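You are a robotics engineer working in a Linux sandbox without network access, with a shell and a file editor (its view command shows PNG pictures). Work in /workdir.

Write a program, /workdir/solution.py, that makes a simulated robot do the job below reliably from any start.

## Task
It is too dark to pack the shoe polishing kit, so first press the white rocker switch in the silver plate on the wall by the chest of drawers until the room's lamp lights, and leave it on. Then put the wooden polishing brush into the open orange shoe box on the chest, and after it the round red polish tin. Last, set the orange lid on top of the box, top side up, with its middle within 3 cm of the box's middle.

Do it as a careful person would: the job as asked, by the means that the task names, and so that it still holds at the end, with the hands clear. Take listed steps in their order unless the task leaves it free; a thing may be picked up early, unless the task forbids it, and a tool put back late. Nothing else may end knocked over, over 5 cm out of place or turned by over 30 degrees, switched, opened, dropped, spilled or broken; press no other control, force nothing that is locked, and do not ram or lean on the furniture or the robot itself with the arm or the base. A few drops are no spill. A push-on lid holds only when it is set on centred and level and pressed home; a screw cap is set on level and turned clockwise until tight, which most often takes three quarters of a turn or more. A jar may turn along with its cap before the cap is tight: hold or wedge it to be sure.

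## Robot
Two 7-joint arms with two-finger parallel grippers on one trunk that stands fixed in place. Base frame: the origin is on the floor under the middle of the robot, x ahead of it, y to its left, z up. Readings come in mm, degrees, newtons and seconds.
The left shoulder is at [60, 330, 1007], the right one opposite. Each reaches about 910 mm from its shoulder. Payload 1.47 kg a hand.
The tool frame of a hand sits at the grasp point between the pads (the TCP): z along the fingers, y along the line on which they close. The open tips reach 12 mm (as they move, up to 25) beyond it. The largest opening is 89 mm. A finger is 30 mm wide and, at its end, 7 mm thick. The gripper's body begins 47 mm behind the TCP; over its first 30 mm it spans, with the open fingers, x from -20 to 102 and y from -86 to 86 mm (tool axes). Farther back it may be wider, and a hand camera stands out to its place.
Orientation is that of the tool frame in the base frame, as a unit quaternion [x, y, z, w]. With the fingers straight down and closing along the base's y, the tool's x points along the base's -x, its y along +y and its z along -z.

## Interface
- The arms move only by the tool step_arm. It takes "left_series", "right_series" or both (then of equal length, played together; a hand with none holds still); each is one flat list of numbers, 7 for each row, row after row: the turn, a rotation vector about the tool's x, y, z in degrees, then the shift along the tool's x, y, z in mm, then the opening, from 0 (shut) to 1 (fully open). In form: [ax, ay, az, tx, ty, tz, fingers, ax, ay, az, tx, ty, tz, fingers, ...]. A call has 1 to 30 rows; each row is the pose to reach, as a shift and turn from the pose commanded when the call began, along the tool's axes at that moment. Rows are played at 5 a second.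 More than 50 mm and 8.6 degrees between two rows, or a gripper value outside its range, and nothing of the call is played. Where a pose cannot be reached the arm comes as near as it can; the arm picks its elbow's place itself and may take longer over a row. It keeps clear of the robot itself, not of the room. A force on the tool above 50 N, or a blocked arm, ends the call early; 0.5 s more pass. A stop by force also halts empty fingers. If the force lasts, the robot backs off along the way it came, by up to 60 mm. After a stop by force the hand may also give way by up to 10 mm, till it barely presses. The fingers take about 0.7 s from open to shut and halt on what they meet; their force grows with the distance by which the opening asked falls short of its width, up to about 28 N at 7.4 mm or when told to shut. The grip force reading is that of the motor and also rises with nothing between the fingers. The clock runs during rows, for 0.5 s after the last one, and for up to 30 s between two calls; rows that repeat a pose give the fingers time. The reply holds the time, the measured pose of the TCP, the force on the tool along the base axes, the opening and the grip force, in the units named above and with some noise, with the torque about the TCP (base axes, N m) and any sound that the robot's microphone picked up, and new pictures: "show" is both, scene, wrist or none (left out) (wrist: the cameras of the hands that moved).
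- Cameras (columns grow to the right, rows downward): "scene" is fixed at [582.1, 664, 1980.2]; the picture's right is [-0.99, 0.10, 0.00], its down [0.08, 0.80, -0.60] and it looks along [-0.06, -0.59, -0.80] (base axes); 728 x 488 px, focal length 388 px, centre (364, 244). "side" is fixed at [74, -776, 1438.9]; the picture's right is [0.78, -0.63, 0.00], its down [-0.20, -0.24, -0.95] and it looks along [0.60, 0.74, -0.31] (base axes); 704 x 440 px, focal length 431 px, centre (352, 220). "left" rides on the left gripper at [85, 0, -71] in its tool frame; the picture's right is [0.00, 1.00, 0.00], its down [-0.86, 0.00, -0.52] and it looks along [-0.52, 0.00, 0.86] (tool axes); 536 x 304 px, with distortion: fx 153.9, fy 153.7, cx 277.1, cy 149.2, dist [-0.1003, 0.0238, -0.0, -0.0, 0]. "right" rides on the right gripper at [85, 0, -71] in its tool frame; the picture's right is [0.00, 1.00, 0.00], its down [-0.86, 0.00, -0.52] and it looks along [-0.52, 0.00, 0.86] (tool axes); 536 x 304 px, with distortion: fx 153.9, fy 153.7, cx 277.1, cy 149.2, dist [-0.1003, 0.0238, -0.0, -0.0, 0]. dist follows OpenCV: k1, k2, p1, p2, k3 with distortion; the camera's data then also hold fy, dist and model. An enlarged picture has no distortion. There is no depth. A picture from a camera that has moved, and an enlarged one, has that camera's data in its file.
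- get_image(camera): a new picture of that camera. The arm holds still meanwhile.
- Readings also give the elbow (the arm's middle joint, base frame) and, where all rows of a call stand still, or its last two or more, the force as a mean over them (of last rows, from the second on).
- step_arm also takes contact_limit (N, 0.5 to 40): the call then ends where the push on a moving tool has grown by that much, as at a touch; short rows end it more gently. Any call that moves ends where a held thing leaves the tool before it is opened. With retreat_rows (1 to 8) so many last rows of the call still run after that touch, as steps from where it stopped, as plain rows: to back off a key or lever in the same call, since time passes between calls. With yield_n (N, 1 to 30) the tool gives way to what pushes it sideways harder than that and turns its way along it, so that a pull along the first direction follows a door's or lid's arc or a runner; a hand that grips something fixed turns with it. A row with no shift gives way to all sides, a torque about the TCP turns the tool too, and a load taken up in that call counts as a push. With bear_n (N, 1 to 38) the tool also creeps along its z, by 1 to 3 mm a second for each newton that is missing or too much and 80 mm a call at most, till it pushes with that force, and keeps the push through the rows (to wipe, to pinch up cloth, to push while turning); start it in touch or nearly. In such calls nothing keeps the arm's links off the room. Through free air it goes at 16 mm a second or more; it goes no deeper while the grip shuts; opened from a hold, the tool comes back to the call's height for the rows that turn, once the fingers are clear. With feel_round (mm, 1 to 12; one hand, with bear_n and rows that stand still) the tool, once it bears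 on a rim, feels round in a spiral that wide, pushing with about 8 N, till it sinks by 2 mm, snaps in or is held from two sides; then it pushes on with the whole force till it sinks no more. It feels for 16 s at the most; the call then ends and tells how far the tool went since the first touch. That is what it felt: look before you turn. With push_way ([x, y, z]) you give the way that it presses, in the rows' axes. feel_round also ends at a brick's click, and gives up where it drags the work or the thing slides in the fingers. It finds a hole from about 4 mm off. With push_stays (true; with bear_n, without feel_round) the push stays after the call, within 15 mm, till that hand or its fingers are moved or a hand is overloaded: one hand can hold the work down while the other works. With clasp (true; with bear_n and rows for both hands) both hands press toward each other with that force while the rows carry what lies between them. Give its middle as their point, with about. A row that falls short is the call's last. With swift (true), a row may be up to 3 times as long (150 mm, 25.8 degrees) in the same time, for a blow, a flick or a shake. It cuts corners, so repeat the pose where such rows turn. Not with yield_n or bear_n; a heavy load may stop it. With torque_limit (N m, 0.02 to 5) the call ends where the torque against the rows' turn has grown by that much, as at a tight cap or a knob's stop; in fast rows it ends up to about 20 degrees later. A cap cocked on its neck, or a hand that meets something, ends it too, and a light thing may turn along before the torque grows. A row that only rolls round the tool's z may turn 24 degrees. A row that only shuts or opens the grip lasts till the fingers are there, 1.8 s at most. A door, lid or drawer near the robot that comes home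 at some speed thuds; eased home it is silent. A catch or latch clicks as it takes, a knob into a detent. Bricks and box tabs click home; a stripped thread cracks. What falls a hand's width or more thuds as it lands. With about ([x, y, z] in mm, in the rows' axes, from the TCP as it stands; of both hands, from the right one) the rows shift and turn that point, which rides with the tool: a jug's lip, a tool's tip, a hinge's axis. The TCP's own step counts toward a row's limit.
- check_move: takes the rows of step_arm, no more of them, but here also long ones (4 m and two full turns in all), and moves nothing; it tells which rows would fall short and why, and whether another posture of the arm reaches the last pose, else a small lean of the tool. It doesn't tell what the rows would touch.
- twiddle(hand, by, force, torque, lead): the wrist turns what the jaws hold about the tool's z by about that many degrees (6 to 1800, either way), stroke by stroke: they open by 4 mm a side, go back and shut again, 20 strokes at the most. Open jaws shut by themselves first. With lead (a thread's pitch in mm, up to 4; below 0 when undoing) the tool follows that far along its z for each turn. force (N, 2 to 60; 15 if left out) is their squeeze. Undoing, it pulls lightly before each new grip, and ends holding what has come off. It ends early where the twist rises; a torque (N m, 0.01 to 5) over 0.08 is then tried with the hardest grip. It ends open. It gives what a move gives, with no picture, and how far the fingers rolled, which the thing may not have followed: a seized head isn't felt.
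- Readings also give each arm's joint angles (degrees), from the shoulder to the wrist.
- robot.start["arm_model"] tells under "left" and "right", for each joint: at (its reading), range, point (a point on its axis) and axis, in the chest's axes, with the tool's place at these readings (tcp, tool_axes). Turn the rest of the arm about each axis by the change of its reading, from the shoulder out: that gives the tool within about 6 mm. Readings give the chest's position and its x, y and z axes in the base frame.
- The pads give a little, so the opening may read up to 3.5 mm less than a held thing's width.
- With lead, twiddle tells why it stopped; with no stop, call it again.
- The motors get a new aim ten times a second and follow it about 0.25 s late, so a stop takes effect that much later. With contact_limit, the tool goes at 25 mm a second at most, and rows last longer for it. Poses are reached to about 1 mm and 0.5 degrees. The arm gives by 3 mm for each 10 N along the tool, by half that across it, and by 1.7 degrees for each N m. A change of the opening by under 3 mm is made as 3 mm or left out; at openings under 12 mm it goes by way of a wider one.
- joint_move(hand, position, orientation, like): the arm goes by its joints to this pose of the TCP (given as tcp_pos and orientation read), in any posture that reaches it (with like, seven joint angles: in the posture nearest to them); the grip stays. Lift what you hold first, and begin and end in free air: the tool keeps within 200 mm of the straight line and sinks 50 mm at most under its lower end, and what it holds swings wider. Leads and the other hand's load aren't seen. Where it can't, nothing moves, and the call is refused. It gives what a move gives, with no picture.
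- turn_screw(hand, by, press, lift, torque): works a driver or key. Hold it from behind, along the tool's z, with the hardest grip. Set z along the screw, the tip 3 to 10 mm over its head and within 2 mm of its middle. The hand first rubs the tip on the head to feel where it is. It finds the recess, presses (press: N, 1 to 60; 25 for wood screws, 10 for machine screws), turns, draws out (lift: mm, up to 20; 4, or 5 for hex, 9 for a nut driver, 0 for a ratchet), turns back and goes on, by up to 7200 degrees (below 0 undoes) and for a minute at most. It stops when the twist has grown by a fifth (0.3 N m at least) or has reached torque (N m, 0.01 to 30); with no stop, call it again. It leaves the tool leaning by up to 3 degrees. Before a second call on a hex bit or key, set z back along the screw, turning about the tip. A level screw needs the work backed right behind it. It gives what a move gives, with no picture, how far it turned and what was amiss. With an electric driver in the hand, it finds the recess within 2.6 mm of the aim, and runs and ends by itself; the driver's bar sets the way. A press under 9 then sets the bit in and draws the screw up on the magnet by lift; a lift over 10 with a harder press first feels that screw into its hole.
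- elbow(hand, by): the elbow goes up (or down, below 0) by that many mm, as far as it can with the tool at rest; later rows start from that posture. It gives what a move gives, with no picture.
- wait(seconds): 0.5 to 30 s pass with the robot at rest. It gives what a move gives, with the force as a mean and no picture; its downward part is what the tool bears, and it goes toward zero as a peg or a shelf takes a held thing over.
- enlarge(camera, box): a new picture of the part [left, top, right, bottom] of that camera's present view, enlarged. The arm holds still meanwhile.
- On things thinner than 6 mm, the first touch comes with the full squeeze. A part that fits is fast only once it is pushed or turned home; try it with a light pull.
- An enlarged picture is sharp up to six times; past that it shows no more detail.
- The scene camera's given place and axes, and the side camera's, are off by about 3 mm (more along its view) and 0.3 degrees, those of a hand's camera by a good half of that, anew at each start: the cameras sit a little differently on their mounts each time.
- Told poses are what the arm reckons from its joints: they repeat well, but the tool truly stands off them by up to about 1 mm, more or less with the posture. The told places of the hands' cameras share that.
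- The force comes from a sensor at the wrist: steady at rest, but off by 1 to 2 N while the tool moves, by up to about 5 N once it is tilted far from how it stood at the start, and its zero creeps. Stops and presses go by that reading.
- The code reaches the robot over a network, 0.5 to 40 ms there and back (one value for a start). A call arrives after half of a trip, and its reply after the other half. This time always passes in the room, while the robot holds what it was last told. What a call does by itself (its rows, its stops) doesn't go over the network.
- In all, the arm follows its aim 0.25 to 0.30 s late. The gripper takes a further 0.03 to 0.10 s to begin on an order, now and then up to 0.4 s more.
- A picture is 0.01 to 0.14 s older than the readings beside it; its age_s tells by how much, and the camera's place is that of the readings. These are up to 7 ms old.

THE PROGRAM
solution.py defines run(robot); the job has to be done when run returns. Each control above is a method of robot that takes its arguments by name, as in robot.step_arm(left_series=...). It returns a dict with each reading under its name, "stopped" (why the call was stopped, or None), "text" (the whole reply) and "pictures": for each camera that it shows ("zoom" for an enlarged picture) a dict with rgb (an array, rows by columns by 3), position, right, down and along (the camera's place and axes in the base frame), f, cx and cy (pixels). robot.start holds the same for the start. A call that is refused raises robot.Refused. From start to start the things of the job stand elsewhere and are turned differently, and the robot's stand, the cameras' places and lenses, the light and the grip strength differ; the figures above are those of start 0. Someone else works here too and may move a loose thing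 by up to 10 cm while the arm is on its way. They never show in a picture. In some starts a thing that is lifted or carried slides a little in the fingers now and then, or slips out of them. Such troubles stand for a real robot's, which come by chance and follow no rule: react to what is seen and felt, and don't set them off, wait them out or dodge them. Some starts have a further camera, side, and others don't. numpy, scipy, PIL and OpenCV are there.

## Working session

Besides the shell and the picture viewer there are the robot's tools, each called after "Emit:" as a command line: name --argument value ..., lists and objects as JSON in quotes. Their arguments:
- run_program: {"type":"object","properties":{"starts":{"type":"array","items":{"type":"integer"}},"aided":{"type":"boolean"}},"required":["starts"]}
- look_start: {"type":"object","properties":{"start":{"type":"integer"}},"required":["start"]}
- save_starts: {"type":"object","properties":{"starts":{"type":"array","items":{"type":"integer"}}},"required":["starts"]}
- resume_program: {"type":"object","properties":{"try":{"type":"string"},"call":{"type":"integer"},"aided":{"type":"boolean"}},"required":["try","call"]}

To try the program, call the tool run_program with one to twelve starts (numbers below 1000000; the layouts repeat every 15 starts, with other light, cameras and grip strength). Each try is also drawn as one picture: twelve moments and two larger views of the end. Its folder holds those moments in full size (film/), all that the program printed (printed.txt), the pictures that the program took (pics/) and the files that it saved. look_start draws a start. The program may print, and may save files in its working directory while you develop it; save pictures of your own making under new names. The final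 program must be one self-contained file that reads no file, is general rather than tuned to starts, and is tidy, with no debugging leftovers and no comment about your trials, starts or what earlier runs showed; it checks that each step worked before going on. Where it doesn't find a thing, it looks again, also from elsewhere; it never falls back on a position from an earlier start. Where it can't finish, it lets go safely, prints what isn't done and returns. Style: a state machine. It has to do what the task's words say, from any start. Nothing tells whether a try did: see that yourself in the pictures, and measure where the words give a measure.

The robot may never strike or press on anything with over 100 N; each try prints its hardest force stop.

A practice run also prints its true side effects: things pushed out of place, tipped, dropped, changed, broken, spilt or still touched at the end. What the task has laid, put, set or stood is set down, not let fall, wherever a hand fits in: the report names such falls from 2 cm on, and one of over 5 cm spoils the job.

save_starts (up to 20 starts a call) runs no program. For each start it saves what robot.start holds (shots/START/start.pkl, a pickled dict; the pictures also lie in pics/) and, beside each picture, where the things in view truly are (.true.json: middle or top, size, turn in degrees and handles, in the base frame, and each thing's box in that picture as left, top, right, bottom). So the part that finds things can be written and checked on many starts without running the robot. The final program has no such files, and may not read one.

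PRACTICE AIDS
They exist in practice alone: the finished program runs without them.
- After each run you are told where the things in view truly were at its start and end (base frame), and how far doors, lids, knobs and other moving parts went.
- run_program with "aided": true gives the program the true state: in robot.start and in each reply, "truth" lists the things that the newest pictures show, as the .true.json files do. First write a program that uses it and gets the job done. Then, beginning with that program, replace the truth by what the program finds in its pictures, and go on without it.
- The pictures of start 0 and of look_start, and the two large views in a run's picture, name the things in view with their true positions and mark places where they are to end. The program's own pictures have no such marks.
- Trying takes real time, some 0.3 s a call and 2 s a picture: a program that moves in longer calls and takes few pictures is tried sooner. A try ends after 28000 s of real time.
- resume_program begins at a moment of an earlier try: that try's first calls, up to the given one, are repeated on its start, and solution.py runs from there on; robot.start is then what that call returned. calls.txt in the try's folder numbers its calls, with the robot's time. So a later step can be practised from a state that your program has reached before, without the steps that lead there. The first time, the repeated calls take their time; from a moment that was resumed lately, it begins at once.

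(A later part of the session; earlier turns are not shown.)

Emit:
run_program --starts '[0,1,2,3,5,6,7,8,9,10,11,12]' --aided true

```text
start 0: the program ran to its end; ended at 34 s after 26 calls; force stops 0; side effects: none; picture: runs/011_start0/film.png
truly, at the start (base frame, mm): light switch rocker middle [786.0, -330.0, 1243.0], turned to -7.0 degrees (shut -7.0, open 7.0); black polishing brush middle [427.0, -156.0, 878.0], turned 146.0 degrees; shoe box middle [622.0, 30.0, 918.0], turned 180.0 degrees; sealed shoe polish tin middle [664.0, -157.0, 871.0], turned 142.0 degrees; box lid middle [622.0, 320.0, 878.0], turned 90.0 degrees
truly, at the end (base frame, mm): light switch rocker middle [786.0, -330.0, 1243.0], turned to 7.0 degrees (shut -7.0, open 7.0); black polishing brush middle [427.0, -156.0, 878.0], turned 146.0 degrees; shoe box middle [622.0, 30.0, 918.0], turned 180.0 degrees; sealed shoe polish tin middle [664.0, -157.0, 871.0], turned 142.0 degrees; box lid middle [622.0, 320.0, 878.0], turned 90.0 degrees; top chest drawer middle [514.0, 100.0, 733.0], slid to 0.0 (shut 0.0, open 313.0)
truly, parts that move: light switch rocker turns from -7 (shut) to 7 (open) degrees: -7 at the start, -7 to 7 on the way, 7 at the end; top chest drawer slides from 0 (shut) to 313 (open) mm: 0 at the start, 0 to 0 on the way, 0 at the end
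right -> [ 400. -330. 1300.] err [ 0.  -0.1  0.2] 0.3 F [0.1, 0.1, 0.2] w 88.8 q [ 15  -8 -12  67  -2 121   2] t 5.8  
right -> [ 430. -330. 1300.] err [-0.4 -0.3  0.3] 0.1 F [0.0, -0.2, 0.3] w 88.8 q [  3 -61  -6 154 -24   1  18] t 8.7  
right -> [ 616. -330. 1243.] err [ 0.2 -0.3  0.1] 0.2 F [-0.4, -0.4, 0.5] w 88.8 q [ 14 -20 -14 126 -16  10  12] t 10.2  
right -> [ 736. -330. 1223.] err [0.1 0.5 0.1] 0.2 F [-0.1, 0.0, -0.3] w 0.0 q [ 19   4 -19 105   4   6  -3] t 11.7  
right -> [ 771. -330. 1223.] err [-13.9  -1.1   0.9] 0.4 F [-0.7, -0.1, 0.2] w 0.0 q [ 17   8 -18 100   8   7  -6] t 14.2 stopped in row 10 (right hand): the force on the tool changed by as much as was asked; the click
right -> [ 616. -330. 1243.] err [-0.1  0.5 -0.9] 0.3 F [0.2, -0.1, 0.2] w 88.8 q [ 13 -20 -13 126 -16   9  12] t 16.0  
right -> [ 343.9 -130.  1225.3] err [ 1.3 -0.5  0.3] 0.2 F [0.1, 0.2, -0.1] w 88.8 q [ 18 -41  17 118  -6  76  34] t 19.1  
left -> [ 350.  400. 1280.] err [ 0.4  0.8 -0.1] 0.3 F [0.2, 0.3, -0.2] w 88.8 q [-13 -19   0  82   0 117 -13] t 24.4  
right -> [ 485.9   30.  1183.3] err [-0.5 -1.   1. ] 0.2 F [0.4, 0.2, 0.1] w 88.8 q [ 12   0  37  91 -24  69  54] t 26.9  
right -> [ 350.9 -156.  1073.3] err [ 0.2  1.7 -1.3] 0.1 F [0.3, 0.4, 0.3] w 88.8 q [ 20 -51  17 149  -4  54  36] t 29.6  
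right -> [ 537.9 -157.  1066.3] err [-1.4 -0.2  0.1] 0.3 F [0.1, -0.1, -0.2] w 88.8 q [  9 -15  14 128 -12  39  31] t 31.9  
left -> [ 525.9  350.  1123.3] err [-0.8 -0.1  0.3] 0.4 F [-0.1, 0.5, 0.4] w 88.8 q [-11 -25   6 128   7  47  -8] t 33.8

start 1: the program ran to its end; ended at 30 s after 26 calls; force stops 0; side effects: none; picture: runs/011_start1/film.png
truly, at the start (base frame, mm): light switch rocker middle [686.0, -330.0, 1243.0], turned to -7.0 degrees (shut -7.0, open 7.0); black polishing brush middle [437.0, -212.0, 878.0], turned 161.0 degrees; shoe box middle [467.0, 16.0, 918.0], turned -167.0 degrees; sealed shoe polish tin middle [646.0, -210.0, 871.0], turned -145.0 degrees; box lid middle [512.0, 320.0, 878.0], turned 90.0 degrees
truly, at the end (base frame, mm): light switch rocker middle [686.0, -330.0, 1243.0], turned to 7.0 degrees (shut -7.0, open 7.0); black polishing brush middle [437.0, -212.0, 878.0], turned 161.0 degrees; shoe box middle [467.0, 16.0, 918.0], turned -167.0 degrees; sealed shoe polish tin middle [646.0, -210.0, 871.0], turned -145.0 degrees; box lid middle [512.0, 320.0, 878.0], turned 90.0 degrees
truly, parts that move: light switch rocker turns from -7 (shut) to 7 (open) degrees: -7 at the start, -7 to 7 on the way, 7 at the end
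right -> [ 400. -330. 1300.] err [-0.1  0.5  0.1] 0.3 F [-0.2, -0.5, -0.1] w 88.7 q [  7  -8  -6  67  -1 121   1] t 5.4  
right -> [ 430. -330. 1300.] err [ 0.4 -0.5 -0.8] 0.2 F [0.0, 0.6, -0.1] w 88.7 q [  1 -61  -3 155 -11   0   9] t 8.5  
right -> [ 516. -330. 1243.] err [-0.3  0.1  0.8] 0.4 F [-0.3, 0.0, 0.1] w 88.7 q [  5 -41  -5 141  -9  15   7] t 9.7  
right -> [ 636. -330. 1223.] err [ 0.4 -1.   0.8] 0.3 F [-0.2, 0.6, 0.0] w 0.0 q [  6 -16  -7 125  -8   5   6] t 11.1  
right -> [ 671. -330. 1223.] err [-13.5   0.7  -0.8] 0.3 F [-0.7, 0.5, -0.1] w 0.0 q [  7 -12  -7 122  -7   4   5] t 13.6 stopped in row 10 (right hand): the force on the tool changed by as much as was asked; the click
right -> [ 516. -330. 1243.] err [0.  0.  0.8] 0.3 F [0.1, 0.1, 0.0] w 88.7 q [  5 -41  -4 140  -9  15   6] t 15.1  
right -> [ 343.9 -130.  1225.3] err [ 2.3  0.7 -0.4] 0.5 F [-0.1, -0.1, -0.2] w 88.7 q [  7 -44  23 118   1  75  28] t 17.9  
left -> [ 350.  400. 1280.] err [-0.2  0.1  0.6] 0.2 F [-0.3, -0.2, 0.1] w 88.7 q [ -1 -20  -8  82  -3 117 -10] t 23.4  
right -> [ 330.9   16.  1183.3] err [-0.   0.6  1.8] 0.3 F [-0.1, 0.3, 0.0] w 88.7 q [  1 -31  46 109   0  72  47] t 24.8  
right -> [ 360.9 -212.  1073.3] err [ 0.1  0.4 -1.8] 0.5 F [0.0, 0.1, -0.8] w 88.7 q [ 11 -57  13 153   1  54  21] t 26.7  
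right -> [ 519.9 -210.  1066.3] err [-1.2 -0.6  1.1] 0.3 F [0.1, 0.2, -0.7] w 88.7 q [  2 -23  13 134  -5  38  19] t 28.9  
left -> [ 415.9  350.  1123.3] err [-0.9  0.3  0.2] 0.7 F [-0.2, 0.0, 0.0] w 88.7 q [  0 -48  -3 142  -1  56  -2] t 30.5

start 2: the program ran to its end; ended at 33 s after 26 calls; force stops 0; side effects: none; picture: runs/011_start2/film.png
truly, at the start (base frame, mm): light switch rocker middle [786.0, -280.0, 1243.0], turned to -7.0 degrees (shut -7.0, open 7.0); black polishing brush middle [594.0, -119.0, 878.0], turned -82.0 degrees; shoe box middle [631.0, 80.0, 918.0], turned 180.0 degrees; sealed shoe polish tin middle [739.0, -97.0, 871.0], turned -129.0 degrees; box lid middle [631.0, 370.0, 878.0], turned 90.0 degrees
truly, at the end (base frame, mm): light switch rocker middle [786.0, -280.0, 1243.0], turned to 7.0 degrees (shut -7.0, open 7.0); black polishing brush middle [594.0, -119.0, 878.0], turned -82.0 degrees; shoe box middle [631.0, 80.0, 918.0], turned 180.0 degrees; sealed shoe polish tin middle [739.0, -97.0, 871.0], turned -129.0 degrees; box lid middle [631.0, 370.0, 878.0], turned 90.0 degrees; top chest drawer middle [514.0, 150.0, 733.0], slid to 0.0 (shut 0.0, open 313.0)
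truly, parts that move: light switch rocker turns from -7 (shut) to 7 (open) degrees: -7 at the start, -7 to 7 on the way, 7 at the end; top chest drawer slides from 0 (shut) to 313 (open) mm: 0 at the start, 0 to 0 on the way, 0 at the end
right -> [ 400. -330. 1300.] err [-0.4  0.2 -0.1] 0.2 F [-0.2, -0.1, 0.0] w 88.8 q [-10  -8   8  68   1 121  -1] t 5.6  
right -> [ 430. -330. 1300.] err [ 0.5 -0.2  0.3] 0.3 F [-0.7, 2.2, -1.6] w 88.8 q [ -2 -60   4 155  16   1 -13] t 8.5  
right -> [ 616. -280. 1243.] err [ 1.2  0.  -0.2] 0.4 F [-0.2, 1.5, -1.7] w 88.8 q [-19 -21  23 126   9   9  -1] t 10.4  
right -> [ 736. -280. 1223.] err [-0.7 -0.9  0.2] 0.5 F [-0.2, 1.3, -1.3] w 0.0 q [-37   5  41 103 -32  10  30] t 11.9  
right -> [ 771. -280. 1223.] err [-14.    0.5   0.4] 0.4 F [-0.7, 1.5, -1.0] w 0.0 q [-32  11  38  97 -40  12  35] t 14.4 stopped in row 10 (right hand): the force on the tool changed by as much as was asked; the click
right -> [ 616. -280. 1243.] err [ 0.6 -1.4 -0.2] 0.5 F [-0.2, 1.6, -1.2] w 88.8 q [-24 -22  27 125  16   9  -6] t 15.9  
right -> [ 343.9 -130.  1225.3] err [-0.1 -1.   0.9] 0.1 F [0.2, 0.6, -0.6] w 88.8 q [-13 -52  30 118  17  78  14] t 18.8  
left -> [ 350.  400. 1280.] err [0.  0.3 0. ] 0.4 F [0.2, -0.3, 0.0] w 88.8 q [  2 -19 -10  82  -3 118 -10] t 24.4  
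right -> [ 494.9   80.  1183.3] err [-1.5  0.6 -0.3] 0.5 F [0.0, 0.5, -0.5] w 88.8 q [-67 -30  95  80  13  70  34] t 27.1  
right -> [ 517.9 -119.  1073.3] err [-0.9 -0.2  0.1] 0.2 F [-0.2, 1.0, -1.1] w 88.8 q [-33 -28  55 126  16  43  15] t 28.9  
right -> [ 612.9  -97.  1066.3] err [ 0.6 -0.1 -0.2] 0.4 F [0.2, 0.6, -0.3] w 88.8 q [-80 -15 101 108   3  41  23] t 30.8  
left -> [ 534.9  400.  1123.3] err [ 0.2 -0.2 -0.2] 0.4 F [0.3, 0.0, -0.5] w 88.8 q [  3 -22 -11 125   0  46  -9] t 32.9

start 3: the program ran to its end; ended at 34 s after 26 calls; force stops 0; side effects: none; picture: runs/011_start3/film.png
truly, at the start (base frame, mm): light switch rocker middle [786.0, -280.0, 1243.0], turned to -7.0 degrees (shut -7.0, open 7.0); black polishing brush middle [426.0, 100.0, 878.0], turned 78.0 degrees; shoe box middle [635.0, 86.0, 918.0], turned 179.0 degrees; sealed shoe polish tin middle [714.0, -119.0, 871.0], turned 26.0 degrees; box lid middle [598.0, 370.0, 878.0], turned 90.0 degrees
truly, at the end (base frame, mm): light switch rocker middle [786.0, -280.0, 1243.0], turned to 7.0 degrees (shut -7.0, open 7.0); black polishing brush middle [426.0, 100.0, 878.0], turned 78.0 degrees; shoe box middle [635.0, 86.0, 918.0], turned 179.0 degrees; sealed shoe polish tin middle [714.0, -119.0, 871.0], turned 26.0 degrees; box lid middle [598.0, 370.0, 878.0], turned 90.0 degrees; top chest drawer middle [514.0, 150.0, 733.0], slid to 0.0 (shut 0.0, open 313.0)
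truly, parts that move: light switch rocker turns from -7 (shut) to 7 (open) degrees: -7 at the start, -7 to 7 on the way, 7 at the end; top chest drawer slides from 0 (shut) to 313 (open) mm: 0 at the start, 0 to 0 on the way, 0 at the end
right -> [ 400. -330. 1300.] err [-0.6  0.2  0.8] 0.2 F [-0.5, 0.1, 0.1] w 88.8 q [ -7  -8   6  67   1 121  -1] t 5.6  
right -> [ 430. -330. 1300.] err [ 0.1 -0.1 -0.9] 0.4 F [-0.3, -1.2, 1.1] w 88.8 q [ -2 -61   4 155  12   1  -8] t 8.6  
right -> [ 616. -280. 1243.] err [0.6 1.1 0.7] 0.1 F [-0.5, -0.5, 0.8] w 88.8 q [-17 -21  21 126   6   9   2] t 10.3  
right -> [ 736. -280. 1223.] err [-0.2  0.  -0.3] 0.2 F [-0.7, -0.5, 0.5] w 0.0 q [-31   5  35 103 -30   9  28] t 12.3  
right -> [ 771. -280. 1223.] err [-13.9  -0.7   0.7] 0.4 F [-3.5, -1.0, 1.1] w 0.0 q [-28  10  33  98 -36  10  32] t 14.8 stopped in row 10 (right hand): the force on the tool changed by as much as was asked; the click
right -> [ 616. -280. 1243.] err [ 0.4  0.4 -0.2] 0.4 F [-0.3, -0.7, 0.5] w 88.8 q [-19 -21  23 125  10   9  -2] t 16.3  
right -> [ 343.9 -130.  1225.3] err [0.7 1.9 1.3] 0.3 F [-0.7, -0.4, 0.4] w 88.8 q [-10 -50  30 117  14  77  17] t 18.4  
left -> [ 350.  400. 1280.] err [-0.4  0.2  0.5] 0.3 F [0.0, 0.2, 0.3] w 88.8 q [ -2 -19  -8  82  -3 118 -10] t 23.8  
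right -> [ 498.9   86.  1183.3] err [ 0.9 -1.2 -0.3] 0.4 F [-0.6, -0.7, 0.3] w 88.8 q [-72 -28 102  78   9  70  37] t 26.6  
right -> [ 349.9  100.  1073.3] err [ 0.6  0.3 -0.5] 0.4 F [-0.6, -0.4, 0.4] w 88.8 q [-24 -31  76 112   6  57  52] t 29.0  
right -> [ 587.9 -119.  1066.3] err [-0.2  1.8 -0.1] 0.2 F [-0.4, -0.4, 0.3] w 88.8 q [-39  -6  62 115 -11  40  31] t 32.1  
left -> [ 501.9  400.  1123.3] err [-0.5  0.3  0.4] 0.4 F [1.4, 0.0, -0.4] w 88.8 q [  0 -29  -9 130   1  48 -10] t 33.9

start 5: the program ran to its end; ended at 29 s after 26 calls; force stops 0; side effects: none; picture: runs/011_start5/film.png
truly, at the start (base frame, mm): light switch rocker middle [736.0, -330.0, 1243.0], turned to -7.0 degrees (shut -7.0, open 7.0); black polishing brush middle [391.0, -196.0, 878.0], turned -132.0 degrees; shoe box middle [541.0, 14.0, 918.0], turned -3.0 degrees; sealed shoe polish tin middle [536.0, -214.0, 871.0], turned 113.0 degrees; box lid middle [550.0, 320.0, 878.0], turned 90.0 degrees
truly, at the end (base frame, mm): light switch rocker middle [736.0, -330.0, 1243.0], turned to 7.0 degrees (shut -7.0, open 7.0); black polishing brush middle [391.0, -196.0, 878.0], turned -132.0 degrees; shoe box middle [541.0, 14.0, 918.0], turned -3.0 degrees; sealed shoe polish tin middle [536.0, -214.0, 871.0], turned 113.0 degrees; box lid middle [550.0, 320.0, 878.0], turned 90.0 degrees
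truly, parts that move: light switch rocker turns from -7 (shut) to 7 (open) degrees: -7 at the start, -7 to 7 on the way, 7 at the end
right -> [ 400. -330. 1300.] err [0.3 0.5 0.1] 0.3 F [0.4, 0.1, 0.0] w 88.7 q [-12  -8  10  67   1 121  -2] t 5.5  
right -> [ 430. -330. 1300.] err [-0.5 -0.6  0.4] 0.3 F [-1.5, -0.2, -1.5] w 88.7 q [ -2 -61   5 155  19   1 -14] t 8.5  
right -> [ 566. -330. 1243.] err [-0.8 -0.6  0.4] 0.1 F [-1.2, -0.1, -1.4] w 88.7 q [ -9 -30   8 134  14  12 -11] t 10.7  
right -> [ 686. -330. 1223.] err [ 0.3 -0.1  0.2] 0.2 F [-1.4, -0.2, -1.2] w 0.0 q [-15  -6  15 116   6   5  -5] t 12.3  
right -> [ 721. -330. 1223.] err [-13.9   0.6   0.4] 0.1 F [-1.6, -0.2, -1.3] w 0.0 q [-16  -2  16 112   1   5  -1] t 14.8 stopped in row 10 (right hand): the force on the tool changed by as much as was asked; the click
right -> [ 566. -330. 1243.] err [ 1.3 -1.4 -1.3] 0.2 F [-1.4, -0.1, -1.4] w 88.4 q [ -8 -30   8 134  15  11 -11] t 17.0  
right -> [ 343.9 -130.  1225.3] err [-1.  -0.5  0.2] 0.4 F [-0.9, 0.0, -0.4] w 88.4 q [ -9 -50  29 118  14  77  17] t 19.4  
left -> [ 350.  400. 1280.] err [ 57.4 -48.3 -34.4] 121.7 F [0.4, -0.3, 0.1] w 88.7 q [ 138  -67  -23   75  -67  156 -176] t 21.8  
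right -> [ 404.9   14.  1183.3] err [-1.2  0.2 -0.5] 0.3 F [-0.6, -0.1, -0.5] w 88.4 q [-25 -34  58 104  12  68  33] t 24.2  
right -> [ 314.9 -196.  1073.3] err [-0.1  0.3  0.4] 0.2 F [-0.7, 0.1, -0.4] w 88.4 q [  2 -70  25 154  16  63  13] t 26.3  
right -> [ 409.9 -214.  1066.3] err [ 0.4 -0.8 -0.4] 0.3 F [-0.8, 0.2, -0.5] w 88.4 q [ -8 -50  25 149  15  48   8] t 27.8  
left -> [ 453.9  350.  1123.3] err [-46.9   1.9 122.4] 124.1 F [0.2, -0.3, 0.0] w 88.7 q [ 137  -67  -24   75  -67  156 -176] t 28.6

start 6: the program ran to its end; ended at 33 s after 26 calls; force stops 0; side effects: none; picture: runs/011_start6/film.png
truly, at the start (base frame, mm): light switch rocker middle [786.0, -330.0, 1243.0], turned to -7.0 degrees (shut -7.0, open 7.0); black polishing brush middle [499.0, -189.0, 878.0], turned 102.0 degrees; shoe box middle [613.0, 30.0, 918.0], turned 180.0 degrees; sealed shoe polish tin middle [656.0, -166.0, 871.0], turned 56.0 degrees; box lid middle [613.0, 320.0, 878.0], turned 90.0 degrees
truly, at the end (base frame, mm): light switch rocker middle [786.0, -330.0, 1243.0], turned to 7.0 degrees (shut -7.0, open 7.0); black polishing brush middle [499.0, -189.0, 878.0], turned 102.0 degrees; shoe box middle [613.0, 30.0, 918.0], turned 180.0 degrees; sealed shoe polish tin middle [656.0, -166.0, 871.0], turned 56.0 degrees; box lid middle [613.0, 320.0, 878.0], turned 90.0 degrees; top chest drawer middle [514.0, 100.0, 733.0], slid to 0.0 (shut 0.0, open 313.0)
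truly, parts that move: light switch rocker turns from -7 (shut) to 7 (open) degrees: -7 at the start, -7 to 7 on the way, 7 at the end; top chest drawer slides from 0 (shut) to 313 (open) mm: 0 at the start, 0 to 0 on the way, 0 at the end
right -> [ 400. -330. 1300.] err [-0.3 -0.1 -0.3] 0.5 F [0.1, -0.3, 0.2] w 88.9 q [ -8  -8   6  67   1 121  -1] t 5.6  
right -> [ 430. -330. 1300.] err [-0.3  0.2  0. ] 0.4 F [0.6, 0.8, 0.2] w 88.9 q [ -2 -61   3 155  12   0  -9] t 8.5  
right -> [ 616. -330. 1243.] err [ 0.8 -1.2 -1.5] 0.3 F [0.3, 0.5, -0.1] w 88.9 q [ -6 -20   6 126   8   9  -6] t 10.2  
right -> [ 736. -330. 1223.] err [-0.9  0.3  1.7] 0.2 F [0.4, 0.5, -0.4] w 0.0 q [-10   4  10 105  -3   6   2] t 12.3  
right -> [ 771. -330. 1223.] err [-14.2   0.8   1.4] 0.2 F [-0.3, 0.4, -0.1] w 0.0 q [ -9   8   9 100  -5   7   4] t 14.8 stopped in row 10 (right hand): the force on the tool changed by as much as was asked; the click
right -> [ 616. -330. 1243.] err [ 0.8  0.1 -1.9] 0.4 F [0.4, 0.3, -0.3] w 88.9 q [ -6 -20   7 126   8   8  -7] t 16.9  
right -> [ 343.9 -130.  1225.3] err [ 0.2 -1.4  0.2] 0.2 F [0.2, 0.2, -0.2] w 88.9 q [ -5 -48  27 118  10  77  20] t 20.0  
left -> [ 350.  400. 1280.] err [ 0.   0.2 -0.1] 0.2 F [0.2, -0.1, -0.2] w 88.9 q [  8 -20 -13  82  -5 118  -7] t 25.3  
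right -> [ 476.9   30.  1183.3] err [-1.6  1.1  1.1] 0.3 F [0.4, 0.4, -0.2] w 88.9 q [-36 -11  78  93 -11  66  46] t 27.1  
right -> [ 422.9 -189.  1073.3] err [-0.2 -0.7 -1.1] 0.4 F [0.3, 0.0, -0.2] w 88.9 q [ -5 -45  26 145  11  46  14] t 29.8  
right -> [ 529.9 -166.  1066.3] err [0.5 1.3 0. ] 0.3 F [0.5, 0.3, 0.5] w 88.9 q [-17 -21  36 129   3  39  19] t 30.9  
left -> [ 516.9  350.  1123.3] err [-0.1 -1.   0. ] 0.3 F [-0.1, 0.1, 0.6] w 88.9 q [ 10 -27 -11 129  -6  47   2] t 32.6

start 7: the program ran to its end; ended at 33 s after 26 calls; force stops 0; side effects: none; picture: runs/011_start7/film.png
truly, at the start (base frame, mm): light switch rocker middle [786.0, -330.0, 1243.0], turned to -7.0 degrees (shut -7.0, open 7.0); black polishing brush middle [461.0, -200.0, 878.0], turned -158.0 degrees; shoe box middle [524.0, 30.0, 918.0], turned 180.0 degrees; sealed shoe polish tin middle [636.0, -199.0, 871.0], turned 107.0 degrees; box lid middle [524.0, 320.0, 878.0], turned 90.0 degrees
truly, at the end (base frame, mm): light switch rocker middle [786.0, -330.0, 1243.0], turned to 7.0 degrees (shut -7.0, open 7.0); black polishing brush middle [461.0, -200.0, 878.0], turned -158.0 degrees; shoe box middle [524.0, 30.0, 918.0], turned 180.0 degrees; sealed shoe polish tin middle [636.0, -199.0, 871.0], turned 107.0 degrees; box lid middle [524.0, 320.0, 878.0], turned 90.0 degrees; top chest drawer middle [514.0, 100.0, 733.0], slid to 0.0 (shut 0.0, open 313.0)
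truly, parts that move: light switch rocker turns from -7 (shut) to 7 (open) degrees: -7 at the start, -7 to 7 on the way, 7 at the end; top chest drawer slides from 0 (shut) to 313 (open) mm: 0 at the start, 0 to 0 on the way, 0 at the end
right -> [ 400. -330. 1300.] err [ 0.4 -0.1 -0.1] 0.3 F [0.1, -0.1, 0.0] w 88.9 q [-17  -8  14  67   2 121  -2] t 5.6  
right -> [ 430. -330. 1300.] err [-1.  -0.1  0.3] 0.3 F [-1.3, 1.5, 2.7] w 88.9 q [ -4 -61   8 154  27   2 -20] t 8.6  
right -> [ 616. -330. 1243.] err [ 0.  -0.5  0.9] 0.2 F [-1.3, 1.2, 2.5] w 88.9 q [-15 -20  15 126  19  10 -14] t 11.1  
right -> [ 736. -330. 1223.] err [-0.1  0.9 -0.8] 0.2 F [-1.3, 1.3, 2.3] w 0.0 q [-23   4  23 105  -7   6   6] t 12.7  
right -> [ 771. -330. 1223.] err [-13.5   0.6   0.8] 0.2 F [-1.6, 1.5, 2.7] w 0.0 q [-21   8  21 100 -12   8   9] t 15.2 stopped in row 10 (right hand): the force on the tool changed by as much as was asked; the click
right -> [ 616. -330. 1243.] err [ 0.3 -1.3 -1.1] 0.3 F [-1.2, 1.3, 2.7] w 88.9 q [-17 -20  17 126  23   9 -18] t 16.8  
right -> [ 343.9 -130.  1225.3] err [ 0.9 -0.5 -1.2] 0.4 F [-0.5, 0.6, 1.5] w 88.9 q [-15 -53  30 118  18  78  13] t 20.0  
left -> [ 350.  400. 1280.] err [-0.7 -0.4 -0.2] 0.3 F [0.2, 0.2, 0.5] w 88.9 q [  6 -20 -13  82  -5 117  -8] t 25.4  
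right -> [ 387.9   30.  1183.3] err [-0.6 -0.6 -0.3] 0.3 F [-0.9, 0.7, 1.3] w 88.9 q [-31 -41  60 102  20  72  30] t 28.0  
right -> [ 384.9 -200.  1073.3] err [0.2 0.  1.1] 0.1 F [-0.8, 0.9, 1.3] w 88.9 q [-12 -57  30 148  23  54   4] t 30.1  
right -> [ 509.9 -199.  1066.3] err [ 0.5 -0.1  0. ] 0.3 F [-0.9, 1.1, 1.8] w 88.9 q [-26 -30  40 134  18  40   4] t 31.5  
left -> [ 427.9  350.  1123.3] err [-0.6  0.5  0.1] 0.4 F [0.6, 0.7, 0.3] w 88.9 q [  7 -46  -8 140  -7  55   3] t 33.2

start 8: the program ran to its end; ended at 32 s after 26 calls; force stops 1, the hardest at 50 N; side effects: none; picture: runs/011_start8/film.png
truly, at the start (base frame, mm): light switch rocker middle [786.0, -280.0, 1243.0], turned to -7.0 degrees (shut -7.0, open 7.0); black polishing brush middle [448.0, -155.0, 878.0], turned 28.0 degrees; shoe box middle [522.0, 80.0, 918.0], turned -180.0 degrees; sealed shoe polish tin middle [597.0, -100.0, 871.0], turned 93.0 degrees; box lid middle [522.0, 370.0, 878.0], turned 90.0 degrees
truly, at the end (base frame, mm): light switch rocker middle [786.0, -280.0, 1243.0], turned to 7.0 degrees (shut -7.0, open 7.0); black polishing brush middle [448.0, -155.0, 878.0], turned 28.0 degrees; shoe box middle [522.0, 80.0, 918.0], turned -180.0 degrees; sealed shoe polish tin middle [597.0, -100.0, 871.0], turned 93.0 degrees; box lid middle [522.0, 370.0, 878.0], turned 90.0 degrees; top chest drawer middle [514.0, 150.0, 733.0], slid to 0.0 (shut 0.0, open 313.0)
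truly, parts that move: light switch rocker turns from -7 (shut) to 7 (open) degrees: -7 at the start, -7 to 7 on the way, 7 at the end; top chest drawer slides from 0 (shut) to 313 (open) mm: 0 at the start, 0 to 0 on the way, 0 at the end
right -> [ 400. -330. 1300.] err [-0.6  0.2  0.7] 0.3 F [0.2, -0.3, 0.1] w 88.9 q [ -8  -8   6  67   1 121  -1] t 5.4  
right -> [ 430. -330. 1300.] err [ 0.1  0.  -0.5] 0.1 F [-0.4, 0.0, -0.2] w 88.9 q [ -1 -61   3 155  13   0 -10] t 8.3  
right -> [ 616. -280. 1243.] err [ 1.1 -1.8  0.6] 0.5 F [-0.2, 0.6, 0.2] w 88.9 q [-19 -21  22 125   6   9   2] t 10.2  
right -> [ 736. -280. 1223.] err [-0.5  0.6 -0.7] 0.3 F [0.1, 0.0, -0.2] w 0.0 q [-34   5  37 103 -31   9  30] t 11.7  
right -> [ 771. -280. 1223.] err [-13.5  -0.4   0.1] 0.3 F [-0.5, -0.4, -0.1] w 0.0 q [-30  10  35  97 -37  11  33] t 14.0 stopped in row 9 (right hand): the force on the tool passed its limit at 50 N (the reading click
right -> [ 616. -280. 1243.] err [0.7 0.7 0.5] 0.2 F [-0.3, -0.1, -0.1] w 88.9 q [-20 -21  24 125  10   9  -1] t 16.1  
right -> [ 343.9 -130.  1225.3] err [-0.4  0.6 -0.2] 0.3 F [0.0, 0.0, 0.0] w 88.9 q [-10 -50  29 118  14  77  17] t 18.5  
left -> [ 350.  400. 1280.] err [ 0.4 -0.1 -0.2] 0.3 F [-0.2, -0.3, 0.1] w 88.9 q [ -1 -19  -8  82  -3 117 -10] t 24.1  
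right -> [ 385.9   80.  1183.3] err [-1.3 -0.3 -0.8] 0.1 F [-0.2, -0.2, -0.2] w 88.9 q [-35 -34  72  94  13  72  39] t 26.6  
right -> [ 371.9 -155.  1073.3] err [0.8 1.3 0.8] 0.2 F [0.0, 0.0, -0.2] w 88.9 q [ -6 -55  33 146  19  54  15] t 29.4  
right -> [ 470.9 -100.  1066.3] err [-0.4  0.7 -0.4] 0.3 F [-0.5, 0.5, 0.1] w 88.9 q [-20 -32  48 131  13  44  21] t 30.6  
left -> [ 425.9  400.  1123.3] err [-0.9 -0.2  0.3] 0.5 F [-0.6, 2.0, 0.3] w 88.9 q [ -2 -45  -9 140  -2  54  -9] t 32.2

start 9: the program ran to its end; ended at 32 s after 26 calls; force stops 0; side effects: none; picture: runs/011_start9/film.png
truly, at the start (base frame, mm): light switch rocker middle [786.0, -280.0, 1243.0], turned to -7.0 degrees (shut -7.0, open 7.0); black polishing brush middle [593.0, -120.0, 878.0], turned -167.0 degrees; shoe box middle [610.0, 80.0, 918.0], turned -180.0 degrees; sealed shoe polish tin middle [739.0, -86.0, 871.0], turned 10.0 degrees; box lid middle [610.0, 370.0, 878.0], turned 90.0 degrees
truly, at the end (base frame, mm): light switch rocker middle [786.0, -280.0, 1243.0], turned to 7.0 degrees (shut -7.0, open 7.0); black polishing brush middle [593.0, -120.0, 878.0], turned -167.0 degrees; shoe box middle [610.0, 80.0, 918.0], turned -180.0 degrees; sealed shoe polish tin middle [739.0, -86.0, 871.0], turned 10.0 degrees; box lid middle [610.0, 370.0, 878.0], turned 90.0 degrees; top chest drawer middle [514.0, 150.0, 733.0], slid to 0.0 (shut 0.0, open 313.0)
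truly, parts that move: light switch rocker turns from -7 (shut) to 7 (open) degrees: -7 at the start, -7 to 7 on the way, 7 at the end; top chest drawer slides from 0 (shut) to 313 (open) mm: 0 at the start, 0 to 0 on the way, 0 at the end
right -> [ 400. -330. 1300.] err [0.2 0.  0.3] 0.4 F [-0.6, -0.2, 0.7] w 88.8 q [ -9  -8   8  67   1 121  -1] t 5.6  
right -> [ 430. -330. 1300.] err [-0.6 -0.1  0. ] 0.4 F [0.3, -0.6, -1.1] w 88.8 q [ -2 -61   4 155  15   1 -11] t 8.5  
right -> [ 616. -280. 1243.] err [ 0.4  0.3 -0.2] 0.3 F [-0.1, 0.4, -1.7] w 88.8 q [-20 -21  23 125   8  10   0] t 10.3  
right -> [ 736. -280. 1223.] err [0.4 1.3 2.3] 0.5 F [-0.3, 0.0, -1.1] w 0.0 q [-36   6  39 103 -34   9  32] t 11.6  
right -> [ 771. -280. 1223.] err [-13.3  -0.9  -0.8] 0.1 F [-0.2, -0.1, -1.4] w 0.0 q [-32  11  37  97 -38  11  34] t 14.2 stopped in row 10 (right hand): the force on the tool changed by as much as was asked; the click
right -> [ 616. -280. 1243.] err [ 0.2 -0.6 -0.2] 0.1 F [0.7, 0.1, -0.9] w 88.8 q [-23 -22  26 125  13   9  -4] t 15.7  
right -> [ 343.9 -130.  1225.3] err [1.6 0.2 0.7] 0.1 F [0.1, 0.2, -0.7] w 88.8 q [-12 -51  30 118  16  78  15] t 18.6  
left -> [ 350.  400. 1280.] err [0.3 0.3 0. ] 0.2 F [-0.3, -0.3, -0.2] w 88.8 q [ -9 -19  -3  82  -1 118 -12] t 23.9  
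right -> [ 473.9   80.  1183.3] err [-1.5 -0.5 -0.9] 0.2 F [0.1, 0.1, -1.1] w 88.8 q [-60 -29  90  84  11  69  36] t 26.6  
right -> [ 516.9 -120.  1073.3] err [-0.5  0.7  0.8] 0.4 F [-0.3, 0.8, -0.9] w 88.8 q [-32 -28  54 126  14  42  16] t 28.4  
right -> [ 612.9  -86.  1066.3] err [ 0.6 -0.5  0.9] 0.2 F [0.2, 0.5, -1.1] w 88.8 q [-83 -15 104 106   2  41  24] t 29.7  
left -> [ 513.9  400.  1123.3] err [-0.1  0.7 -0.2] 0.2 F [0.5, 0.1, -0.3] w 88.8 q [ -7 -26  -3 129   5  47 -13] t 31.6

start 10: the program ran to its end; ended at 34 s after 26 calls; force stops 1, the hardest at 50 N; side effects: none; picture: runs/011_start10/film.png
truly, at the start (base frame, mm): light switch rocker middle [736.0, -230.0, 1243.0], turned to -7.0 degrees (shut -7.0, open 7.0); black polishing brush middle [455.0, -69.0, 878.0], turned -138.0 degrees; shoe box middle [586.0, 130.0, 918.0], turned 180.0 degrees; sealed shoe polish tin middle [689.0, -113.0, 871.0], turned -172.0 degrees; box lid middle [586.0, 420.0, 878.0], turned 90.0 degrees
truly, at the end (base frame, mm): light switch rocker middle [736.0, -230.0, 1243.0], turned to 7.0 degrees (shut -7.0, open 7.0); black polishing brush middle [455.0, -69.0, 878.0], turned -138.0 degrees; shoe box middle [586.0, 130.0, 918.0], turned 180.0 degrees; sealed shoe polish tin middle [689.0, -113.0, 871.0], turned -172.0 degrees; box lid middle [586.0, 420.0, 878.0], turned 90.0 degrees
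truly, parts that move: light switch rocker turns from -7 (shut) to 7 (open) degrees: -7 at the start, -7 to 7 on the way, 7 at the end; top chest drawer slides from 0 (shut) to 313 (open) mm: 0 at the start, 0 to 0 on the way, 0 at the end
right -> [ 400. -330. 1300.] err [ 0.3 -0.1  0.1] 0.2 F [0.1, 0.0, -0.4] w 88.8 q [ -7  -8   6  67   1 121  -1] t 5.4  
right -> [ 430. -330. 1300.] err [-1.   0.   0.6] 0.2 F [-0.2, 0.2, 0.0] w 88.8 q [ -1 -61   3 155  12   1  -9] t 8.4  
right -> [ 566. -230. 1243.] err [ 1.2 -0.4  0.1] 0.5 F [-0.3, 0.9, 0.4] w 88.8 q [-20 -32  29 132   9  12   7] t 10.0  
right -> [ 686. -230. 1223.] err [ 0.5 -0.8 -0.6] 0.1 F [0.2, 0.3, 0.6] w 0.0 q [-52  -9  58 113 -15   7  24] t 11.5  
right -> [ 721. -230. 1223.] err [-13.7   1.3  -0.8] 0.1 F [-1.0, -0.2, 0.4] w 0.0 q [-67   0  74 107 -38  10  41] t 13.8 stopped in row 9 (right hand): the force on the tool passed its limit at 50 N (the reading click
right -> [ 566. -230. 1243.] err [ 0.8  0.1 -0.7] 0.1 F [0.3, 0.0, -0.1] w 88.8 q [-22 -32  30 131  12  13   4] t 16.3  
right -> [ 343.9 -130.  1225.3] err [-1.1  0.1  0.4] 0.4 F [0.0, 0.0, 0.2] w 88.8 q [-12 -51  30 118  16  78  16] t 18.4  
left -> [ 350.  400. 1280.] err [ 0.2  0.6 -0.4] 0.1 F [0.0, -0.6, -0.2] w 88.8 q [ -4 -19  -6  82  -2 117 -11] t 23.8  
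right -> [ 449.9  130.  1183.3] err [-0.9 -0.7  0.6] 0.4 F [0.2, -0.1, -0.2] w 88.8 q [-66 -34  97  75  15  74  39] t 26.8  
right -> [ 378.9  -69.  1073.3] err [-1.5  2.4  0.1] 0.4 F [0.2, 0.3, 0.2] w 88.8 q [-10 -47  46 136  19  53  26] t 29.4  
right -> [ 562.9 -113.  1066.3] err [-0.2 -0.6 -0.7] 0.2 F [0.1, 0.0, 0.1] w 88.8 q [-39 -15  62 119   0  39  25] t 31.8  
left -> [ 489.9  450.  1123.3] err [-0.8  0.1  0.6] 0.4 F [0.0, -0.9, 0.8] w 88.8 q [ -3 -29 -13 130   2  49 -17] t 33.6

start 11: the program ran to its end; ended at 30 s after 26 calls; force stops 0; side effects: none; picture: runs/011_start11/film.png
truly, at the start (base frame, mm): light switch rocker middle [736.0, -280.0, 1243.0], turned to -7.0 degrees (shut -7.0, open 7.0); black polishing brush middle [404.0, -139.0, 878.0], turned -23.0 degrees; shoe box middle [567.0, 80.0, 918.0], turned 180.0 degrees; sealed shoe polish tin middle [548.0, -86.0, 871.0], turned 160.0 degrees; box lid middle [567.0, 370.0, 878.0], turned 90.0 degrees
truly, at the end (base frame, mm): light switch rocker middle [736.0, -280.0, 1243.0], turned to 7.0 degrees (shut -7.0, open 7.0); black polishing brush middle [404.0, -139.0, 878.0], turned -23.0 degrees; shoe box middle [567.0, 80.0, 918.0], turned 180.0 degrees; sealed shoe polish tin middle [548.0, -86.0, 871.0], turned 160.0 degrees; box lid middle [567.0, 370.0, 878.0], turned 90.0 degrees; top chest drawer middle [464.0, 150.0, 733.0], slid to 0.0 (shut 0.0, open 313.0)
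truly, parts that move: light switch rocker turns from -7 (shut) to 7 (open) degrees: -7 at the start, -7 to 7 on the way, 7 at the end; top chest drawer slides from 0 (shut) to 313 (open) mm: 0 at the start, 0 to 0 on the way, 0 at the end
right -> [ 400. -330. 1300.] err [-0.3  0.7 -0.3] 0.3 F [0.1, -0.3, 0.1] w 88.8 q [ -8  -8   7  68   1 121  -1] t 5.4  
right -> [ 430. -330. 1300.] err [ 0.1 -0.8  0.7] 0.3 F [-2.4, -3.5, 0.1] w 88.8 q [ -2 -61   4 155  14   1 -10] t 8.4  
right -> [ 566. -280. 1243.] err [ 0.1 -0.1 -0.2] 0.2 F [-1.5, -3.1, 0.3] w 88.8 q [-14 -31  18 133  10  12  -1] t 9.8  
right -> [ 686. -280. 1223.] err [ 0.4 -0.4 -0.2] 0.1 F [-1.1, -3.2, -0.1] w 0.0 q [-32  -7  34 115  -8   5  13] t 11.4  
right -> [ 721. -280. 1223.] err [-13.8  -0.1  -0.5] 0.1 F [-1.6, -2.8, 0.0] w 0.0 q [-35  -2  38 111 -18   6  20] t 13.9 stopped in row 10 (right hand): the force on the tool changed by as much as was asked; the click
right -> [ 566. -280. 1243.] err [0.1 0.1 0.2] 0.1 F [-1.4, -3.3, -0.2] w 88.8 q [-14 -31  18 133  10  12  -1] t 15.4  
right -> [ 343.9 -130.  1225.3] err [0.8 1.4 0.3] 0.5 F [-0.4, -1.4, -0.2] w 88.8 q [ -8 -50  29 118  13  77  18] t 17.4  
left -> [ 350.  400. 1280.] err [-0.7  0.   0.5] 0.3 F [-0.2, -0.1, 0.2] w 88.8 q [-13 -19   0  82   0 117 -13] t 23.0  
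right -> [ 430.9   80.  1183.3] err [ 0.8 -0.4 -1.2] 0.1 F [0.0, -1.8, 0.0] w 88.8 q [-46 -26  83  90   6  70  41] t 24.8  
right -> [ 327.9 -139.  1073.3] err [ 0.6 -0.4  0.5] 0.4 F [-0.3, -1.9, -0.4] w 88.8 q [  2 -61  33 148  17  59  21] t 26.9  
right -> [ 421.9  -86.  1066.3] err [-0.   1.   0.7] 0.4 F [0.1, -1.6, 0.2] w 88.8 q [-12 -38  44 135  14  47  25] t 28.1  
left -> [ 470.9  400.  1123.3] err [-0.7 -0.1 -1. ] 0.5 F [-0.2, 0.3, -0.5] w 88.8 q [-12 -35   0 134   8  50 -16] t 29.9

start 12: the program ran to its end; ended at 31 s after 26 calls; force stops 0; side effects: none; picture: runs/011_start12/film.png
truly, at the start (base frame, mm): light switch rocker middle [736.0, -330.0, 1243.0], turned to -7.0 degrees (shut -7.0, open 7.0); black polishing brush middle [422.0, -177.0, 878.0], turned -131.0 degrees; shoe box middle [497.0, 30.0, 918.0], turned 180.0 degrees; sealed shoe polish tin middle [585.0, -211.0, 871.0], turned 69.0 degrees; box lid middle [497.0, 320.0, 878.0], turned 90.0 degrees
truly, at the end (base frame, mm): light switch rocker middle [736.0, -330.0, 1243.0], turned to 7.0 degrees (shut -7.0, open 7.0); black polishing brush middle [422.0, -177.0, 878.0], turned -131.0 degrees; shoe box middle [497.0, 30.0, 918.0], turned 180.0 degrees; sealed shoe polish tin middle [585.0, -211.0, 871.0], turned 69.0 degrees; box lid middle [497.0, 320.0, 878.0], turned 90.0 degrees
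truly, parts that move: light switch rocker turns from -7 (shut) to 7 (open) degrees: -7 at the start, -7 to 7 on the way, 7 at the end
right -> [ 400. -330. 1300.] err [0.3 0.8 0.1] 0.3 F [-0.2, 0.0, 0.2] w 88.8 q [  7  -8  -6  67  -1 121   1] t 5.5  
right -> [ 430. -330. 1300.] err [-0.4 -0.4 -0.2] 0.3 F [-0.2, 0.3, -0.2] w 88.8 q [  1 -61  -3 155 -12   1  10] t 8.5  
right -> [ 566. -330. 1243.] err [ 0.6 -0.4  0. ] 0.1 F [-0.4, 0.3, -0.3] w 88.8 q [  5 -30  -5 134 -10  11   7] t 10.1  
right -> [ 686. -330. 1223.] err [-0.3  0.8  0.5] 0.1 F [-0.2, 0.3, -0.4] w 0.0 q [  9  -6  -9 116  -4   5   3] t 11.7  
right -> [ 721. -330. 1223.] err [-13.9  -0.5   0.2] 0.1 F [-0.4, 0.2, -0.1] w 0.0 q [ 10  -2 -10 112  -1   5   1] t 14.1 stopped in row 10 (right hand): the force on the tool changed by as much as was asked; the click
right -> [ 566. -330. 1243.] err [0.1 0.4 0.3] 0.3 F [-0.3, 0.4, 0.0] w 88.8 q [  5 -30  -5 134 -10  11   7] t 15.6  
right -> [ 343.9 -130.  1225.3] err [ 1.6 -0.5  0.5] 0.4 F [-0.4, 0.1, 0.1] w 88.8 q [  9 -43  22 118   0  76  29] t 18.6  
left -> [ 350.  400. 1280.] err [0.4 0.1 0. ] 0.3 F [-0.4, 0.0, 0.0] w 88.8 q [ -3 -19  -7  82  -2 118 -11] t 24.1  
right -> [ 360.9   30.  1183.3] err [-1.4  0.3  0.9] 0.5 F [-0.2, 0.2, 0.1] w 88.8 q [  0 -24  48 106  -5  70  50] t 26.5  
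right -> [ 345.9 -177.  1073.3] err [ 0.3 -0.9  0.4] 0.3 F [-0.2, 0.3, 0.1] w 88.8 q [ 14 -56  18 151   1  56  28] t 28.4  
right -> [ 458.9 -211.  1066.3] err [-0.4  0.1  0. ] 0.3 F [-0.1, 0.1, 0.0] w 88.8 q [  6 -35  12 143  -4  42  21] t 29.7  
left -> [ 400.9  350.  1123.3] err [-0.3  0.7  0. ] 0.4 F [0.2, 0.4, -0.2] w 88.8 q [ -2 -52  -1 144   0  57  -4] t 31.3
```

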